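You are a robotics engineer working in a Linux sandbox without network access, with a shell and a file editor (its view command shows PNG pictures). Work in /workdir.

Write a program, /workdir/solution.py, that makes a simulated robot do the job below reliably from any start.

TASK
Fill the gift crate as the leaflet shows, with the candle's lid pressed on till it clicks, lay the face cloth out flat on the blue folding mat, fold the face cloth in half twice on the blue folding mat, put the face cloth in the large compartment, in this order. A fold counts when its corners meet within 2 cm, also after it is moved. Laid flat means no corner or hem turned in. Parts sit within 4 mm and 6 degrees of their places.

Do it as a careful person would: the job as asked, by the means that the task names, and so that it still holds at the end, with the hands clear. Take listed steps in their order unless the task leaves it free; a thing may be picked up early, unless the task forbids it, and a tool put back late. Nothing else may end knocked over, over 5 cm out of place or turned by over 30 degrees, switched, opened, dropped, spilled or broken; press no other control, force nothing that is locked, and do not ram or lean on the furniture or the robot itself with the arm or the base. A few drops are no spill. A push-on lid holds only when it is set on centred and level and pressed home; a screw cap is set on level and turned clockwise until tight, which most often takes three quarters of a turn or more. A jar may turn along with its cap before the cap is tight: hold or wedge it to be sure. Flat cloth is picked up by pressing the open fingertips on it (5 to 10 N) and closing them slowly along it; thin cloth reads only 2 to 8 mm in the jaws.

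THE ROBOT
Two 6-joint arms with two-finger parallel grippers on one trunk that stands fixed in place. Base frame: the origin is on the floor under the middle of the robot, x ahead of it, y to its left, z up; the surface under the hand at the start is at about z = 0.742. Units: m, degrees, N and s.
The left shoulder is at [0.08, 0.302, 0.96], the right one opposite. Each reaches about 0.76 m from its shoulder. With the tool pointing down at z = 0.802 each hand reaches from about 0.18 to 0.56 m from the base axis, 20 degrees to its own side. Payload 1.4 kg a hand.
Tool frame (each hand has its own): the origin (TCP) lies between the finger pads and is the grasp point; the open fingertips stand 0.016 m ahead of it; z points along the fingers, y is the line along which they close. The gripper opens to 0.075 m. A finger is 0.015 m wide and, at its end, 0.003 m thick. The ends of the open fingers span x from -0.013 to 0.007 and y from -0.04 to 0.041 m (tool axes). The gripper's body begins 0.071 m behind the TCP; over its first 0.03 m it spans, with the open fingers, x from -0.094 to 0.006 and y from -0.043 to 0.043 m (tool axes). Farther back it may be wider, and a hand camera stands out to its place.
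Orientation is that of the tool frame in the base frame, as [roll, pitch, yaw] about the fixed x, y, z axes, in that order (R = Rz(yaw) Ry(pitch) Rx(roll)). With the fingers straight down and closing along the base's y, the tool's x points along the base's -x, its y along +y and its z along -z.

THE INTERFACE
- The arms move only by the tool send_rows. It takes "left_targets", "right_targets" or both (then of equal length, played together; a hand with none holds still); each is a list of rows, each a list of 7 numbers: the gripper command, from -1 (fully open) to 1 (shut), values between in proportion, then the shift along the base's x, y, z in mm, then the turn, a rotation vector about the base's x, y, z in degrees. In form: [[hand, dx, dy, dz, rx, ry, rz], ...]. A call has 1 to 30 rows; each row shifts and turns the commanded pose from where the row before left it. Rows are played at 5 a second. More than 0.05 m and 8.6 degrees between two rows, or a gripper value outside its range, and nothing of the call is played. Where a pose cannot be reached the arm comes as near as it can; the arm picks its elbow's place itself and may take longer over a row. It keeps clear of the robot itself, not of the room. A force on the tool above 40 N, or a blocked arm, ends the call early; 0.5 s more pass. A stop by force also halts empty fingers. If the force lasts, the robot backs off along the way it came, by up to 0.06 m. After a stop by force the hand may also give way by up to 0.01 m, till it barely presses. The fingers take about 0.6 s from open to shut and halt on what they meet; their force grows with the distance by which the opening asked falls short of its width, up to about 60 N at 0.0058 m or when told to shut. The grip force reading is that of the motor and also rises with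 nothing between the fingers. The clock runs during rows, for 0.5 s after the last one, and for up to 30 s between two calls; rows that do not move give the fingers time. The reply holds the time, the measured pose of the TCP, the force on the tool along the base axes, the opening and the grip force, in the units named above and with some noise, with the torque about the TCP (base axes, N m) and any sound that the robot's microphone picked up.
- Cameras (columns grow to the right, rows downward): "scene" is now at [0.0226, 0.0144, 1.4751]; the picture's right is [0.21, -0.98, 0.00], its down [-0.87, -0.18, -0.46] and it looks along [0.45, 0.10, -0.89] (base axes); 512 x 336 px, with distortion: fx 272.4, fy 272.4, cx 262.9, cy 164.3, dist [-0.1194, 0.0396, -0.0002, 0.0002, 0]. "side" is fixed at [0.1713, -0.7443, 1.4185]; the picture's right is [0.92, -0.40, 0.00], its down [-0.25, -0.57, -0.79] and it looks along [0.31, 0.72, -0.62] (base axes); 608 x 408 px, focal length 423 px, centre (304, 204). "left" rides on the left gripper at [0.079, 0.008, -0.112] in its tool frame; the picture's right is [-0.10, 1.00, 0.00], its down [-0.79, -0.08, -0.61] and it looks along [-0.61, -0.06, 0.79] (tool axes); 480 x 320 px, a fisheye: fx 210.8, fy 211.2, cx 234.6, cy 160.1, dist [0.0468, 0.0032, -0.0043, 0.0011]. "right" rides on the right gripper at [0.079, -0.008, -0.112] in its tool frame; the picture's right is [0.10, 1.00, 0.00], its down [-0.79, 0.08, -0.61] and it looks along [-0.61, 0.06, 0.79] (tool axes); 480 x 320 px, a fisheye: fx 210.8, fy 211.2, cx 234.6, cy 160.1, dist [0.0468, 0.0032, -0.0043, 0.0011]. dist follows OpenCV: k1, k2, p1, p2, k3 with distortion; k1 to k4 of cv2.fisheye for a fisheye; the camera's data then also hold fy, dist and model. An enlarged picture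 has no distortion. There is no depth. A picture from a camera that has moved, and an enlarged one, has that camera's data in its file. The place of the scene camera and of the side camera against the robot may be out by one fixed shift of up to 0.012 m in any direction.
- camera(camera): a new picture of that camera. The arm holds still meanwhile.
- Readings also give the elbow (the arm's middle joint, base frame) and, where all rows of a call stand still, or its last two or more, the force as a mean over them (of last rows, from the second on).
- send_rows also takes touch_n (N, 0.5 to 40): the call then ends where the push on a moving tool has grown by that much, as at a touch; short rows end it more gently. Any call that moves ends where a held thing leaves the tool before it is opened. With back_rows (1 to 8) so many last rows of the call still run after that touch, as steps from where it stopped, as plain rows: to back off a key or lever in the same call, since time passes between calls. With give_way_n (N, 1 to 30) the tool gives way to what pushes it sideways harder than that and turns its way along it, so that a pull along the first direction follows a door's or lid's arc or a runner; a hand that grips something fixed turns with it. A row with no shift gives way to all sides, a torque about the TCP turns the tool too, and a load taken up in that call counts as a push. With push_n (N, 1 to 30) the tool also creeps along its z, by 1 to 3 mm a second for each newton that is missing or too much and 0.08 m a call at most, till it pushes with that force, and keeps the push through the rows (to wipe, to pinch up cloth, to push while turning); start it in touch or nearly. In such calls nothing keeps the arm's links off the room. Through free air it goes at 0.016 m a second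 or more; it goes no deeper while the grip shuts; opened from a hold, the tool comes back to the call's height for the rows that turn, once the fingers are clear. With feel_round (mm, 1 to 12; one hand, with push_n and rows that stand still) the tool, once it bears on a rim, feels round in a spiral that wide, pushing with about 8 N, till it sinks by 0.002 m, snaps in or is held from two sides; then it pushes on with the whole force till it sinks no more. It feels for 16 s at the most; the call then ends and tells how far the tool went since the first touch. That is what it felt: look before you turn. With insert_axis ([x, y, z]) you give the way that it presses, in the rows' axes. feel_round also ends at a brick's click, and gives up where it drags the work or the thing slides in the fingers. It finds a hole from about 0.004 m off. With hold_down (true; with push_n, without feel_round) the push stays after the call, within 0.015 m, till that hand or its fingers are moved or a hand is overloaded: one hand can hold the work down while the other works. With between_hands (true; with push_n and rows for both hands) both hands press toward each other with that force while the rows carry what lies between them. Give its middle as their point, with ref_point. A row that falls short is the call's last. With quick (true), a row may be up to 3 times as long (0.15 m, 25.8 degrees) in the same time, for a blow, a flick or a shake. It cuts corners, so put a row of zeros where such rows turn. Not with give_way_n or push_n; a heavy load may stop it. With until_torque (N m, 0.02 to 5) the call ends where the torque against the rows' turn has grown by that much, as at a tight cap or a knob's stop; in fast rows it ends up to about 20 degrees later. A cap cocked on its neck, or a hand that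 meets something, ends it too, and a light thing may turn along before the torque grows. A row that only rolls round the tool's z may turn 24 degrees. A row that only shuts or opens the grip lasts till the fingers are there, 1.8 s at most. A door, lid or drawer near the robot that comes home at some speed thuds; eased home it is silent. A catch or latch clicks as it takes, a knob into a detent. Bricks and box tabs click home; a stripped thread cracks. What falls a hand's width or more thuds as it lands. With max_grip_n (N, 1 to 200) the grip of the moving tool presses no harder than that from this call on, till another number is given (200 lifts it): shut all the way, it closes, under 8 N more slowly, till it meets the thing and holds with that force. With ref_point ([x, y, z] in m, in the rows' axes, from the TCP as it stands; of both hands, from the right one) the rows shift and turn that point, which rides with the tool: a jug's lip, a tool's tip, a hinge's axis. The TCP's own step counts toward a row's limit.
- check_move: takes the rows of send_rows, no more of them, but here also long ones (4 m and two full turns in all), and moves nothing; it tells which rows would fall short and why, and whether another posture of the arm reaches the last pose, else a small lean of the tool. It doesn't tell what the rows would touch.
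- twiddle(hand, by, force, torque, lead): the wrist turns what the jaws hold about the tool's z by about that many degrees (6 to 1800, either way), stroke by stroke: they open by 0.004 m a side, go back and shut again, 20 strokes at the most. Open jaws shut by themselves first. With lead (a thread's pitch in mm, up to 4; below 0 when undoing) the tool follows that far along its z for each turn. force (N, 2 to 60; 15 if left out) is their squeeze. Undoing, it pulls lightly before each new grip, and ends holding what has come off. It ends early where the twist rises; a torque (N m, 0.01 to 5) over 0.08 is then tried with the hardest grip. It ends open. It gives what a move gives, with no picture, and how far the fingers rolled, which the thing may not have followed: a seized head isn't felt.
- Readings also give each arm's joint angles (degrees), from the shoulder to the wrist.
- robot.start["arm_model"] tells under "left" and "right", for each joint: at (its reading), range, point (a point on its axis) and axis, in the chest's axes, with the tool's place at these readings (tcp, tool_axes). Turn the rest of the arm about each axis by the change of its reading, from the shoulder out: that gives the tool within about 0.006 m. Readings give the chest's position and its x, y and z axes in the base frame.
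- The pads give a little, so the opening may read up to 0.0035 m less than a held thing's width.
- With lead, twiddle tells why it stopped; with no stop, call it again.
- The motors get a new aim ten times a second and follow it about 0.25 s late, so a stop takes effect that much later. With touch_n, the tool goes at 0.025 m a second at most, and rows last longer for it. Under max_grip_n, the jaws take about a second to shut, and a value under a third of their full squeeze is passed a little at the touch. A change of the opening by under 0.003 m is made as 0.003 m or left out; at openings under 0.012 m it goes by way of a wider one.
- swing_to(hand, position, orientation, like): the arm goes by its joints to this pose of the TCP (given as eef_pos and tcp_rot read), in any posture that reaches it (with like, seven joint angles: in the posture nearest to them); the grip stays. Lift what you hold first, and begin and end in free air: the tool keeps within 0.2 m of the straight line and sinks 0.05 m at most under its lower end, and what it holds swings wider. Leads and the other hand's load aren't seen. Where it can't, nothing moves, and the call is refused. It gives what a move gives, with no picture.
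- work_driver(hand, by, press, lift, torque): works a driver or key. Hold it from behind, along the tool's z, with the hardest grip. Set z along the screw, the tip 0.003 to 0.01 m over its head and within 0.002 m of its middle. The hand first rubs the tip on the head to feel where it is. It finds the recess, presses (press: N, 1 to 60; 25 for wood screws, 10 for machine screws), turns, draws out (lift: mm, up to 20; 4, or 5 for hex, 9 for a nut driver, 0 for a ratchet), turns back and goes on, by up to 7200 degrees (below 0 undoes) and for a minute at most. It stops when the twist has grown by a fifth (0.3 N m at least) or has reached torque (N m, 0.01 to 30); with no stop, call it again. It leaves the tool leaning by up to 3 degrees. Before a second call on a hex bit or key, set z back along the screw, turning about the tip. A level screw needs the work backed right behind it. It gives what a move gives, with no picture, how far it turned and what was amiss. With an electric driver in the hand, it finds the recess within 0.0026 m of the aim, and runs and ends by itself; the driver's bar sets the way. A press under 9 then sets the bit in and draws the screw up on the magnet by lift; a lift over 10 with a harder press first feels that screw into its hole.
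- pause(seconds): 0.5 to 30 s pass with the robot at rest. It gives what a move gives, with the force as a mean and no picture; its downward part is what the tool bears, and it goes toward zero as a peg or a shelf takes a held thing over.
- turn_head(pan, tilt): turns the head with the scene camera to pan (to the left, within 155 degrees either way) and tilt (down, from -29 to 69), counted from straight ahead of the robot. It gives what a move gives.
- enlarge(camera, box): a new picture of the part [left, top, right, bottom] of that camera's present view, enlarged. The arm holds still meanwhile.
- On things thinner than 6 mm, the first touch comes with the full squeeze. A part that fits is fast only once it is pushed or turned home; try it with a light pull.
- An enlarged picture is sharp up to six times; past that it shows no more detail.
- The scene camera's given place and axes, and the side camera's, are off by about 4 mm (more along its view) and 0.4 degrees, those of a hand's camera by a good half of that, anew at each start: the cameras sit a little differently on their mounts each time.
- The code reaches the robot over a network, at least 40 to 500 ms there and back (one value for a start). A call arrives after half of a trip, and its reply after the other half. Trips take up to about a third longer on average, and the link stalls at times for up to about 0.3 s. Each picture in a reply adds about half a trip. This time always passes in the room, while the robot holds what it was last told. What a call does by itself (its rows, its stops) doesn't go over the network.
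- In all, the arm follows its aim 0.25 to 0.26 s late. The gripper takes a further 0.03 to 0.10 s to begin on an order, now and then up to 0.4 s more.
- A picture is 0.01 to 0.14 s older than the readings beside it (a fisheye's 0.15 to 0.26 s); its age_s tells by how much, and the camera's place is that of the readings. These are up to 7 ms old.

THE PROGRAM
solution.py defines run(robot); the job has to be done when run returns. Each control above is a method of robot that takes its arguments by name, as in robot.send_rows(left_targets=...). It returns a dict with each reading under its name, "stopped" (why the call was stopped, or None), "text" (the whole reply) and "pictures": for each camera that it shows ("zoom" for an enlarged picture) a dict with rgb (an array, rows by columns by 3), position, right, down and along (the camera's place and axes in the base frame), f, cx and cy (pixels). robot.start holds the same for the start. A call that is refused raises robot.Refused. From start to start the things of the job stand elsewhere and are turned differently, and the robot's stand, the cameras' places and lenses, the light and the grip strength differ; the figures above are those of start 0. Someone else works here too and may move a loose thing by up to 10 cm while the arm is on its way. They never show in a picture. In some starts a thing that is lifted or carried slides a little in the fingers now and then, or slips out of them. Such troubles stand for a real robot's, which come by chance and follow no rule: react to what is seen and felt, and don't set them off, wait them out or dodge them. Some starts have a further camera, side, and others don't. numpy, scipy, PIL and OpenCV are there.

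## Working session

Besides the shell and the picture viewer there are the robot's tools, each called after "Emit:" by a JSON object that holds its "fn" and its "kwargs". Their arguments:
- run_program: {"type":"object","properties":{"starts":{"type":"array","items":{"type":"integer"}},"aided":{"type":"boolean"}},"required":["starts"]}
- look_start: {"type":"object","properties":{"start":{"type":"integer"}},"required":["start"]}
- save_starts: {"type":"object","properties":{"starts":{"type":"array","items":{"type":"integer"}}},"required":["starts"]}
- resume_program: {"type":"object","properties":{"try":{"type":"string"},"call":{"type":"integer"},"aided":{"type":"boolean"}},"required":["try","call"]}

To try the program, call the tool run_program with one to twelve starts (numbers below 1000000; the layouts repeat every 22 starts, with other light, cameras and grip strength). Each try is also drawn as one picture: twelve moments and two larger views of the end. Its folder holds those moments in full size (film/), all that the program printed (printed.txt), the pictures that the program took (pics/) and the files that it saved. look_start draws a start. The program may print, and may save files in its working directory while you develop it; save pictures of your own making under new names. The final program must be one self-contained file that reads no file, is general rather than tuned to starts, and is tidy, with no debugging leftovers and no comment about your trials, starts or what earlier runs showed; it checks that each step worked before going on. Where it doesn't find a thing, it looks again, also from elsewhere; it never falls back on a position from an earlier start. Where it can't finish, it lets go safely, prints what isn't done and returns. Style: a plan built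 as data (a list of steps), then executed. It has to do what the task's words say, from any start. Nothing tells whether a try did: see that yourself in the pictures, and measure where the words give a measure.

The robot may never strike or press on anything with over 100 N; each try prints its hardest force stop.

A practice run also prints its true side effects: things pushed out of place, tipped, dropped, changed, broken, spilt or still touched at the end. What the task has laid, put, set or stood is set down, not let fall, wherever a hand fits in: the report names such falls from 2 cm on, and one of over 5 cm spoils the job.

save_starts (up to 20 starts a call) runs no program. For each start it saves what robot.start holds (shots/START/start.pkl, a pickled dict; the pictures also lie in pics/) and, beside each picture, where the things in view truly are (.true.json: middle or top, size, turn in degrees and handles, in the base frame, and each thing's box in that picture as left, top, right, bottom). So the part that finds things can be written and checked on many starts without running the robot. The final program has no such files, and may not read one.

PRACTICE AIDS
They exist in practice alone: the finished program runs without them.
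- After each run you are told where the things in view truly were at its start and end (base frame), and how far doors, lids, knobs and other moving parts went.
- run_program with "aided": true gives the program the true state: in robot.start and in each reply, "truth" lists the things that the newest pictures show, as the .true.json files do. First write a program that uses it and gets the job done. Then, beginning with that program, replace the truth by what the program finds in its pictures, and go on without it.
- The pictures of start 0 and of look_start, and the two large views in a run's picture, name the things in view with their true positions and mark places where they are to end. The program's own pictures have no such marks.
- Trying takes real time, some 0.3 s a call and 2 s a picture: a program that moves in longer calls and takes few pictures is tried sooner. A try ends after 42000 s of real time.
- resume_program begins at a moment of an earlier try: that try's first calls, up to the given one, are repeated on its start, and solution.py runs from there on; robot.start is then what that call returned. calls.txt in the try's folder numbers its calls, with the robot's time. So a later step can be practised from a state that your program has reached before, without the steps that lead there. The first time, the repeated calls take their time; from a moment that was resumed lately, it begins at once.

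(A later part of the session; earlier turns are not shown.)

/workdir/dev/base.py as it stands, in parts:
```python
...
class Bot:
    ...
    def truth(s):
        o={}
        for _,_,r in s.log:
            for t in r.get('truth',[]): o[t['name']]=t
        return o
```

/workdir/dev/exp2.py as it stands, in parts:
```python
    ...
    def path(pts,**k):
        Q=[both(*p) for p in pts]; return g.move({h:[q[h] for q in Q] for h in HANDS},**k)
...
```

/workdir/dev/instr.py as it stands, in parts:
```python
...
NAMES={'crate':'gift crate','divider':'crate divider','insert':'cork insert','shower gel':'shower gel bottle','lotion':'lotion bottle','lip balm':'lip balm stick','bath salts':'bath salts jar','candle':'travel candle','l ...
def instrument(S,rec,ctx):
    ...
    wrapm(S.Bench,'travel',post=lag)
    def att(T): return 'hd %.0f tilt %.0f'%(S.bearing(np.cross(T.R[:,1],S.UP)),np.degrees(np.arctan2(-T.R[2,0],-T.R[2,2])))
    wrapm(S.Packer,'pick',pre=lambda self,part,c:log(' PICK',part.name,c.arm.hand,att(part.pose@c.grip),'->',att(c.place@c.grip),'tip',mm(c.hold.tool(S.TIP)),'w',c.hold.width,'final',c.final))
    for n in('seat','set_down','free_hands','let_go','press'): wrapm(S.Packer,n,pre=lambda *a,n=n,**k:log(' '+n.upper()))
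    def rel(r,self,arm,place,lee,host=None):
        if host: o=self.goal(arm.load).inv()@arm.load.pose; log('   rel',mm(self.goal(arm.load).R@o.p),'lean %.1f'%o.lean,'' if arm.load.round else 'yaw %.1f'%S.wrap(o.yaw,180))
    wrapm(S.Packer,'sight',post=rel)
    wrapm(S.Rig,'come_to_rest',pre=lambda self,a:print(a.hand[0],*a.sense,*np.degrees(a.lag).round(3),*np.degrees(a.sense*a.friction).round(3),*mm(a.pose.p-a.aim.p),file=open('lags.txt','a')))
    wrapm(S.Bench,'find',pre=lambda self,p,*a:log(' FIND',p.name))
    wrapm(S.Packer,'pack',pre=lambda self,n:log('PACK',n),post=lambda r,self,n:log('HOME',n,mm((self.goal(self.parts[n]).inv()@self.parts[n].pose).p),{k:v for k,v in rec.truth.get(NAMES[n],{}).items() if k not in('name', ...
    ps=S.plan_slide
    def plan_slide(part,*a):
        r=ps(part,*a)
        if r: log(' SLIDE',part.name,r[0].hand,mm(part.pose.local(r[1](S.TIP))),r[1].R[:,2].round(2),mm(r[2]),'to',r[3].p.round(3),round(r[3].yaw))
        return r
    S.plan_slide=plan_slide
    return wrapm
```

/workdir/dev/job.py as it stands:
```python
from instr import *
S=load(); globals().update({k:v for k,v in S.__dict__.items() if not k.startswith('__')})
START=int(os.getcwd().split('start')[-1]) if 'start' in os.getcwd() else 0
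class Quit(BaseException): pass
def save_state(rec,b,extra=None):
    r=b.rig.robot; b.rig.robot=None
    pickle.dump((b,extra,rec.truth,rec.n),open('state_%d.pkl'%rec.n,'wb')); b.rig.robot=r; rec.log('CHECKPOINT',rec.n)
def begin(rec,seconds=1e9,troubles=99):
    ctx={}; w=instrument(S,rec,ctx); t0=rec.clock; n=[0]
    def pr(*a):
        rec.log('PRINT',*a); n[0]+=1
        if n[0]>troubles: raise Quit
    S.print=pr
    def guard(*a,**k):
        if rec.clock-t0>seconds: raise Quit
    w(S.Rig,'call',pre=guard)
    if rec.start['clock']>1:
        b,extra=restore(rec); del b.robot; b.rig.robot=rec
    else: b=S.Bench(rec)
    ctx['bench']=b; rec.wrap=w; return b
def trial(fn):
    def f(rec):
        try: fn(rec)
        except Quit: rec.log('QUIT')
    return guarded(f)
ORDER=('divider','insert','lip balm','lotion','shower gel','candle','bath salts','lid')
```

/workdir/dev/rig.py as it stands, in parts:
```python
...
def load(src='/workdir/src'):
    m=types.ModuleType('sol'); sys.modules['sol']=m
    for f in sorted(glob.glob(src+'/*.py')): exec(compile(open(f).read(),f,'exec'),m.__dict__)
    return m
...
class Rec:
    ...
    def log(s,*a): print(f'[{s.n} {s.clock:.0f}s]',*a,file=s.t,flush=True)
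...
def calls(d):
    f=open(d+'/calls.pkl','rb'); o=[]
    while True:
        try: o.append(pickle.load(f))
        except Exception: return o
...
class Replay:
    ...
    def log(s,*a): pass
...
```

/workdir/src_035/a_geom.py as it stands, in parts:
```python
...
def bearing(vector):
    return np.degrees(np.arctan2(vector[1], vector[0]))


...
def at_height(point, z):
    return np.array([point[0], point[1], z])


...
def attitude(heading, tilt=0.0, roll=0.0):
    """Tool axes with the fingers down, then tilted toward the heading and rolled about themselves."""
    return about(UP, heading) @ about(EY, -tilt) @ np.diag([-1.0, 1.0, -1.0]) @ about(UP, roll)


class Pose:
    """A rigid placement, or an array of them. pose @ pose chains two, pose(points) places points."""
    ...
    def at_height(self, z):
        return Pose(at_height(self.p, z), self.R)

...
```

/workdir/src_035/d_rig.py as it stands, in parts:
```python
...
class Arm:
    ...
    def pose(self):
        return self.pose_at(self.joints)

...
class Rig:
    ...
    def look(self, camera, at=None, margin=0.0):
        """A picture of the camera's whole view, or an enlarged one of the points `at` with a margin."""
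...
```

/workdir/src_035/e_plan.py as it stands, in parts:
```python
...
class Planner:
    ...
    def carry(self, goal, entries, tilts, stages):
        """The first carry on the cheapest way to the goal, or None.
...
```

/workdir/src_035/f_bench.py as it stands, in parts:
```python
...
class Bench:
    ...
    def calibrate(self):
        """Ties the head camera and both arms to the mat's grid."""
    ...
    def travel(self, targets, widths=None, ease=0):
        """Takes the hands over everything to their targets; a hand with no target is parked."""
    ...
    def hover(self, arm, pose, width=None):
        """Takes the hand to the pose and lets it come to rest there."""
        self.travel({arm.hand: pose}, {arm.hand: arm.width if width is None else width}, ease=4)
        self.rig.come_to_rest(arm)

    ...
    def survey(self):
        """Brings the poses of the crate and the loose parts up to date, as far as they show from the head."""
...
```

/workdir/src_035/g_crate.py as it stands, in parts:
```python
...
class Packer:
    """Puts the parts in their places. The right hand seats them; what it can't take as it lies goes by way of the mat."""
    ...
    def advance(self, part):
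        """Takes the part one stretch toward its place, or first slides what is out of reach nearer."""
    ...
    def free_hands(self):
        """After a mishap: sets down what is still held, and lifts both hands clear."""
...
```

```bash
cd /workdir && sed -n '/^def attitude/,$p' src/a_geom.py; cat dev/mock.py | cut -c1-240; python3 - <<'EOF'
import pickle,glob
s=pickle.load(open(sorted(glob.glob('shots/*/start.pkl'))[0],'rb'))
print([j['range'] for j in s['arm_model']['left']['joints']] if 'joints' in s['arm_model']['left'] else s['arm_model']['left'])
EOF
```

```text
def attitude(heading, tilt=0.0, roll=0.0):
    """Tool axes with the fingers down, then tilted toward the heading and rolled about themselves."""
    return about(UP, heading) @ about(EY, -tilt) @ np.diag([-1.0, 1.0, -1.0]) @ about(UP, roll)


class Pose:
    """A rigid placement, or an array of them. pose @ pose chains two, pose(points) places points."""

    def __init__(self, p=(0, 0, 0), R=None):
        self.p = np.array(p, float)
        self.R = np.eye(3) if R is None else R

    def __matmul__(self, other):
        return Pose((self.R @ other.p[..., None])[..., 0] + self.p, self.R @ other.R)

    def __call__(self, points):
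        return np.asarray(points, float) @ self.R.swapaxes(-1, -2) + (self.p[:, None] if self.p.ndim > 1 else self.p)

    def __getitem__(self, index):
        return Pose(self.p[index], self.R[index])

    def inv(self):
        return Pose(-self.R.T @ self.p, self.R.T)

    def local(self, points):
        return (np.asarray(points, float) - self.p) @ self.R

    def shifted(self, offset):
        return Pose(self.p + offset, self.R)

    def raised(self, height):
        return self.shifted(UP * height)

    def at_height(self, z):
        return Pose(at_height(self.p, z), self.R)

    def nudged(self, twist):
        """Moved by a shift and a rotation vector, both in its own axes."""
        return Pose(self(twist[:3]), self.R @ rotation(twist[3:6]))

    def twist_to(self, other):
        return np.r_[self.local(other.p), rotvec(self.R.T @ other.R)]

    def toward(self, other, share):
        return self.nudged(share * self.twist_to(other))

    def angle_to(self, other):
        return np.degrees(norm(rotvec(self.R.T @ other.R)))

    @property
    def yaw(self):
        return bearing(self.R[:, 0])

    @property
    def lean(self):
        return np.degrees(np.arccos(np.clip(self.R[2, 2], -1, 1)))


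def level(point, yaw=0.0):
    return Pose(point, about(UP, yaw))


def stack(poses):
    return Pose([pose.p for pose in poses], np.array([pose.R for pose in poses]))


# ---------------------------------------------------------------- arm kinematics

class Chain:
    """Closed-form kinematics of one arm (yaw, three pitches, wrist yaw, roll), from its arm model.

    Joint values are in radians, counted from the posture in which the model was given.
    """

    STRAIGHT = np.cos(np.radians(15))

    def __init__(self, model, chest):
        used = [i for i, axis in enumerate(model["axis"]) if norm(axis) > 0.5]
        self.axes = unit(np.array(model["axis"])[used])
        self.points = np.array(model["point"])[used] + chest
        self.tool = Pose(np.array(model["tcp"]) + chest, orthonormal(np.array(model["tool_axes"]).T))
        self.limits = np.radians(np.array(model["range"])[used] - np.array(model["at"])[used, None])
        self.base = self.points[0]
        self.side = unit(at_height(self.axes[1], 0))
        self.axes[1:4] = self.side
        self.axes[5] = self.tool.R[:, 2] * np.sign(self.axes[5] @ self.tool.R[:, 2])
        self.out = np.cross(self.side, UP)
        roll_axis = self.tool.R[:, 2]
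        wrist = self.points[5] + roll_axis * ((self.points[4] - self.points[5]) @ roll_axis)
        wrist -= self.side * ((wrist - self.base) @ self.side)
        self.points[4:] = wrist
        self.wrist = self.tool.local(wrist)
        flat = (self.points[1:5] - self.base) @ (UP + 1j * self.out)
        self.shoulder, self.links = flat[0], np.diff(flat)

    def frames(self, q):
        """The tool's pose, and a point and the direction of each joint's axis."""
        R, t = np.eye(3), np.zeros(3)
        points, axes = np.empty((6, 3)), np.empty((6, 3))
        for i in range(6):
            points[i], axes[i] = R @ self.points[i] + t, R @ self.axes[i]
            R = R @ rotation(self.axes[i] * q[i])
            t = points[i] - R @ self.points[i]
        return Pose(t, R) @ self.tool, points, axes

    def forward(self, q):
        return self.frames(q)[0]

    def inverse(self, pose, zeros=0.0):
        """Joint values for the poses, and the least margin in degrees to a limit or a straight elbow."""
        wrist = pose.R @ self.wrist + pose.p - self.base
        out = unit(wrist * (1, 1, 0))
        side, plane, first_plane = np.cross(UP, out), UP + 1j * out, UP + 1j * self.out
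        x, y, z = np.moveaxis(pose.R, -1, 0)
        x0, y0, z0 = self.tool.R.T
        pitch = np.angle(dot(z, plane) / (z0 @ first_plane))
        span = dot(wrist, plane) - self.shoulder - self.links[2] * np.exp(1j * pitch)
        upper, fore = np.abs(self.links[:2])
        cosine = (abs(span) ** 2 - upper ** 2 - fore ** 2) / (2 * upper * fore)
        bend = np.arccos(np.clip(cosine, -1, self.STRAIGHT))
        lift = np.angle(span) - np.angle(upper + fore * np.exp(1j * bend))
        shoulder = lift - np.angle(self.links[0])
        elbow = lift + bend - np.angle(self.links[1]) - shoulder
        hinge0 = self.axes[4]
        hinge = (np.conj((hinge0 @ first_plane) * np.exp(1j * pitch))[..., None] * plane).real
        q = np.stack([np.arctan2(out @ self.side, out @ self.out) * self.axes[0, 2],
                      shoulder, elbow, pitch - shoulder - elbow,
                      (np.arcsin(np.clip(dot(z, side), -1, 1)) - np.arcsin(z0 @ self.side))
                      * np.sign(np.cross(hinge0, z0) @ self.side),
                      np.angle((hinge0 @ (x0 + 1j * y0)) / dot(hinge, x + 1j * y)) * np.sign(self.axes[5] @ z0)], -1)
        q = q - zeros
        return q, np.minimum(self.margin(q), np.degrees(0.7 * bend - 10 * np.maximum(cosine - self.STRAIGHT, 0)) - 10.5)

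    def margin(self, q):
        return np.degrees(np.minimum(q - self.limits[:, 0], self.limits[:, 1] - q).min(-1))

    def clip(self, q):
        return np.clip(q, self.limits[:, 0] + 0.003, self.limits[:, 1] - 0.003)
"""kinematic dry run with perfect perception"""
import sys; sys.path.insert(0,'/workdir/dev')
from instr import *
import json
from scipy.spatial.transform import Rotation as Rot
def layout(i):
    T={}
    for f in glob.glob(f'/workdir/shots/{i}/pics/*.true.json'):
        for t in json.load(open(f))['things']: T[t['name']]=t
    return T
class Mock:
    Refused=RuntimeError
    def __init__(s,S,i,verbose):
        s.S=S; s.start=pickle.load(open(f'/workdir/shots/{i}/start.pkl','rb')); s.n=0; s.clock=0; s.truth={}; s.v=verbose; s.i=i
        s.P={h:S.read_pose(s.start,h) for h in S.HANDS}; s.o={h:.075 for h in S.HANDS}; s.stop={h:0 for h in S.HANDS}; s.worst=1
    def log(s,*a):
        t=' '.join(str(x) for x in a)
        if s.v or any(k in t for k in('SLIDE','PRINT','HIT')): print(s.i,'[%d %.0f]'%(s.n,s.clock),t)
    def reply(s):
        r=dict(stopped=None,text=s.__dict__.pop('snd',''),pictures={})
        for h,P in s.P.items(): r.update({h+'_eef_pos':P.p,h+'_tcp_rot':Rot.from_matrix(P.R).as_euler('xyz',True),h+'_opening':s.o[h],h+'_wrist_force':[0,0,0],h+'_joint angles':0})
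        return r
    def send_rows(s,**k):
        S=s.S; s.n+=1
        for h in S.HANDS:
            for r in k.get(h+'_targets',[]):
                assert S.norm(np.array(r[1:4]))<=50 and S.norm(np.array(r[4:]))<=8.6,r
                s.P[h]=S.Pose(s.P[h].p+np.array(r[1:4])/1000,S.rotation(np.radians(r[4:]))@s.P[h].R); s.o[h]=max((1-r[0])*.0375,s.stop[h])
                a=s.b.arms[h]; T=a.pose_at(a.chain.inverse(s.P[h])[0])
                for t in s.b.things(a.load):
                    f,b=S.hand_clearance(a,S.stack([T]),s.o[h],[t]); l=S.gaps_to([t],(T@a.held)(a.load.hull),0).min() if a.load and t.name!=S.FITS[a.load.name].host and t.name not in('holder','candle') else 1
                    if min(f[0]+.007*(s.o[h]<.001),b[0],l)<-.0025: s.log('HIT',h,t.name,f,b,l)
        s.clock+=.5+.2*max(len(k.get(h+'_targets',[])) for h in S.HANDS)
        if 'push_n' in k: s.snd='heard: snap'
        if 'feel_round' in k: s.P['right']=s.P['right'].raised(-.008)
        return s.reply()
    def swing_to(s,**k): return s.reply()
    pause=swing_to
def dry(i,verbose=False,shift=0):
    S=load(); T=layout(i); m=Mock(S,i,verbose); b=m.b=S.Bench(m); os.chdir('/tmp')
    for a in b.arms.values(): a.errors[9]=shift/1000; a.errors[3]=np.radians(shift/4.4)
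    S.GEAR_PLAY[:]=0
    for a in b.arms.values(): a.friction*=0
    S.track=lambda v,p,g,u,o=():S.Sighting(g,1.,100)
    S.Rig.look=lambda *a,**k:types.SimpleNamespace(pose=S.Pose())
    w=instrument(S,m,{}); b.mat=S.level(T['blue folding mat']['top'])
    w(S.Packer,'pick',pre=lambda self,p,c:m.stop.__setitem__(c.arm.hand,c.hold.width))
    w(S.Packer,'let_go',post=lambda r,self,a:m.stop.__setitem__(a.hand,0))
    for n,p in b.parts.items(): t=T[NAMES[n]]; p.pose=S.level(S.at_height(t['centre'],t['foot_top_z'][0]),t['yaw']+90*(n=='crate'))
    b.fixtures['holder'].pose=b.parts['divider'].pose.at_height(.74); b.fixtures['heap'].pose=S.level(S.at_height(T['face cloth']['centre'],.74))
    b.fixtures['leaflet'].pose=S.level(b.mat([.29+.08*(i==19),0,0]))@S.Pose(R=S.about(S.EY,15))
    b.rig.move(S.PARKED); k=S.Packer(b); t=time.process_time()
    try:
        for n in('divider','insert','lip balm','lotion','shower gel','candle','bath salts','lid'): k.pack(n)
    except S.Failed as e: print('FAILED',e)
    print(i,'clock %.0f cpu %.1f'%(m.clock,time.process_time()-t))
if __name__=='__main__':
    if len(sys.argv)>2: dry(int(sys.argv[2]),True,float(sys.argv[1]))
    else:
        for i in eval(os.environ.get('L','range(22)')): dry(i,False,float(sys.argv[1]))
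{'at': [-7.23, 8.32, 0.0, 99.59, 71.72, 90.35, -7.81], 'range': [[-148.0, 173.0], [-88.0, 118.0], [0.0, 0.0], [2.0, 175.0], [-88.0, 88.0], [2.0, 178.0], [-118.0, 118.0]], 'point': [[0.06, 0.3, -0.0409], [0.0798, 0.3025, 0.0], [0.0798, 0.3025, 0.0], [0.1177, 0.3073, 0.2612], [0.3673, 0.339, 0.243], [0.407, 0.344, 0.1692], [0.368, 0.3393, 0.1337]], 'axis': [[0.0, 0.0, -1.0], [-0.1259, 0.992, 0.0], [0.0, 0.0, 0.0], [-0.1259, 0.992, 0.0], [-0.1259, 0.992, 0.0], [0.992, 0.1259, 0.0065], [-0.0056, -0.007, 1.0]], 'slides': [False, False, False, False, False, False, False], 'tcp': [0.3247, 0.3407, 0.0024], 'tool_axes': [[-0.9999, 0.0101, -0.0056], [0.0101, 0.9999, 0.007], [0.0056, 0.007, -1.0]]}
```

```bash
cd /workdir && cat dev/rig.py | cut -c1-250; python3 - <<'EOF'
import sys; sys.path.insert(0,'dev')
from rig import *
C=calls('runs/035_start453')
for c in C[60:70]:
    t=[x for x in c[2].get('truth',[]) if x['name']=='crate divider']
    if t: print(t[0]); break
EOF
grep -l 'PRINT divider: .*left the tool' runs/0[1-3]*/log.txt | while read f; do echo $f; grep -A12 -m1 'PRINT divider: .*left the tool' $f | grep -E 'track divider|spot divider' | head -2 | cut -c1-150; done
```

```text
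"""dev helpers: load src as one module, record calls, replay them"""
import os
for k in('OMP_NUM_THREADS','OPENBLAS_NUM_THREADS'): os.environ[k]='1'
import glob,sys,types,pickle,time,traceback,numpy as np,cv2
np.set_printoptions(precision=4,suppress=True,linewidth=200)
def load(src='/workdir/src'):
    m=types.ModuleType('sol'); sys.modules['sol']=m
    for f in sorted(glob.glob(src+'/*.py')): exec(compile(open(f).read(),f,'exec'),m.__dict__)
    return m
def pack(r):
    r=dict(r); r['pictures']={k:{**p,'rgb':cv2.imencode('.png',p['rgb'],[cv2.IMWRITE_PNG_COMPRESSION,1])[1]} for k,p in r['pictures'].items()}; return r
def unpack(r):
    r=dict(r); r['pictures']={k:{**p,'rgb':cv2.imdecode(p['rgb'],1)} for k,p in r['pictures'].items()}; return r
class Rec:
    def __init__(s,robot):
        s.r=robot; s.start=robot.start; s.Refused=robot.Refused; s.n=0; s.clock=s.start.get('clock',0); s.truth={}
        s.f=open('calls.pkl','wb'); s.t=open('log.txt','w'); s.t0=time.time(); s._save('start',{},s.start)
    def _save(s,name,k,r):
        for t in r.get('truth',[]): s.truth[t['name']]=t
        pickle.dump((name,k,{**pack(r),'n':s.n}),s.f); s.f.flush()
    def log(s,*a): print(f'[{s.n} {s.clock:.0f}s]',*a,file=s.t,flush=True)
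    def __getattr__(s,name):
        if name.startswith('__'): raise AttributeError(name)
        def f(**k):
            r=getattr(s.r,name)(**k); s.n+=1; s.clock=r.get('clock',s.clock); s._save(name,k,r)
            extra=[l for l in r['text'].split('\n') if not l.startswith(('left_','right_','clock','chest','head','left joints','right joints','taken','stops so far','stopped in')) and 'times; it' not in l]
            if r['stopped'] or extra: s.log('  !',name,r['stopped'],extra)
            return r
        return f
def calls(d):
    f=open(d+'/calls.pkl','rb'); o=[]
    while True:
        try: o.append(pickle.load(f))
        except Exception: return o
def guarded(fn):
    def run(robot):
        rec=Rec(robot)
        try: fn(rec)
        except Exception: rec.log(traceback.format_exc()); print('EXC',traceback.format_exc()[-200:])
        rec.log('END wall %.0f cpu %.0f'%(time.time()-rec.t0,time.process_time()))
    return run

class Replay:
    """stands in for Rec, answering from a recording"""
    def __init__(s,d):
        s.C=calls(d); s.n=0; s.truth={}; s.start=s._get(); s.Refused=RuntimeError; s.clock=0
    def _get(s):
        r=unpack(s.C[s.n][2])
        for t in r.get('truth',[]): s.truth[t['name']]=t
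        return r
    def log(s,*a): pass
    def __getattr__(s,name):
        if name.startswith('__'): raise AttributeError(name)
        def f(**k):
            s.n+=1; assert s.C[s.n][0]==name,(s.n,name,s.C[s.n][0]); return s._get()
        return f
def checkpoint(rec,g,extra,name=None):
    r=g.robot; g.robot=None
    pickle.dump((g,extra,rec.truth,rec.n),open(name or 'state_%d.pkl'%rec.n,'wb')); g.robot=r; rec.log('CHECKPOINT',rec.n)
def restore(rec):
    """finds the checkpoint whose readings match robot.start"""
    best=None
    for f in glob.glob('/workdir/runs/*/state_*.pkl'):
        d=os.path.dirname(f); n=int(f.split('_')[-1][:-4])
        try: t=[float(l.split()[1]) for l in open(d+'/calls.txt') if l.split()[0]==str(n)][0]
        except Exception: continue
        if d.split('start')[-1]!=os.getcwd().split('start')[-1]: continue
        e=abs(t-rec.start['clock'])
        if best is None or e<best[0]: best=(e,f)
    g,extra,truth,n=pickle.load(open(best[1],'rb')); g.robot=rec; rec.n=n; rec.truth={**truth,**rec.truth}; rec.log('restored',best)
    return g,extra
{'name': 'crate divider', 'centre': [0.488, -0.181, 0.745], 'size': [0.19, 0.006, 0.052], 'yaw': 115.0, 'tilt': 90, 'foot_top_z': [0.742, 0.748]}
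runs/012_start35/log.txt
[67 85s]    spot divider False q 0.57 err [29.2 18.   2.7] yaw -0.3 lean 0.0/0
[67 85s]    spot divider False q 0.90 err [-1.7  0.3  2.5] yaw 0.2 lean 0.0/0
runs/035_start453/log.txt
[52 85s]    track divider q 0.28 moved [ 20.6 -11.6   0.9] 0.1° err [  93.4 -211.9   26.4] yaw -24.5 lean 0.0/90
[58 85s]    spot divider q 0.70 err [ 2.  -0.4 -2.4] yaw 0.0 lean 90.0/90
```

```bash
cd /workdir && cp dev/x.py dev/x_whole.py && sed -i "s/wrapm(S.Bench,'find',pre=lambda self,p,\*a:/wrapm(S.Bench,'find',pre=lambda self,p,*a,**k:/" dev/instr.py && cat > dev/drops.py <<'EOF'
"""practice drops: opens the jaws at a random row of a carry"""
from clothlog import *
def arm_drops(rec,b,drops,p=.6,seed=0):
    rng=np.random.default_rng(START+seed); orig=S.Rig.call; seen={}
    def call(rig,control,**k):
        for h,a in rig.arms.items():
            rows=k.get(h+'_targets') if control=='send_rows' else None
            if rows and a.load and drops.get(a.load.name,0)>0 and len(rows)>=7 and np.abs(np.array(rows)[:,1:3].sum(0)).max()>50:
                n=a.load.name
                if b.final(a) or rng.random()<p:
                    drops[n]-=1; i=rng.integers(2,max(3,min(len(rows)-3,16))); g=max(-1,1-2*(a.opening+.007)/.075)
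                    k={key:[list(r) for r in v[:i+3]] if key.endswith('targets') else v for key,v in k.items()}
                    for r in k[h+'_targets'][i:]: r[0]=g
                    orig(rig,control,**k); reply=orig(rig,'send_rows',**{h+'_targets':[[1,0,0,0,0,0,0]]*3})
                    rec.log('DROP',n,h,'row',i,'of',len(rows),'at',a.pose.p.round(3)); return {**reply,'stopped':'the held thing left the tool'}
        return orig(rig,control,**k)
    S.Rig.call=call
def start(rec,seconds=900,troubles=20):
    b=begin(rec,seconds,troubles); k=S.Packer(b); b.final=lambda a:k.carry is not None and k.carry.final
    if rec.start['clock']<1: b.calibrate(); b.survey()
    return b,k
def lies(rec,n):
    t=rec.truth[NAMES[n]]; c=rec.truth['gift crate']['centre']
    rec.log('LIES',n,'rel crate',((np.array(t['centre'])-(c[0],c[1],.74))*1000).round(),'yaw',t['yaw'],'tilt',t['tilt'],t['foot_top_z'])
EOF
cat > dev/x.py <<'EOF'
from drops import *
@trial
def run(rec):
    b,k=start(rec); arm_drops(rec,b,{'divider':1},.5); part=b.parts['divider']; k.crate_spot=b.parts['crate'].pose
    try:
        for _ in range(4): k.advance(part)
    except S.Failed as e: rec.log('PRINT',e)
    k.free_hands(); b.travel({}); b.rig.look('scene'); lies(rec,'divider'); save_state(rec,b)
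    c=np.array(rec.truth['crate divider']['centre']); b.rig.look('scene',c,.14)
    a=b.arms['right' if c[1]<.05 else 'left']; b.hover(a,S.Pose(S.at_height(c,.87),S.attitude(S.bearing(c-a.chain.base),20)),.07); b.rig.look(a.hand)
EOF
```

```text
(no output)
```

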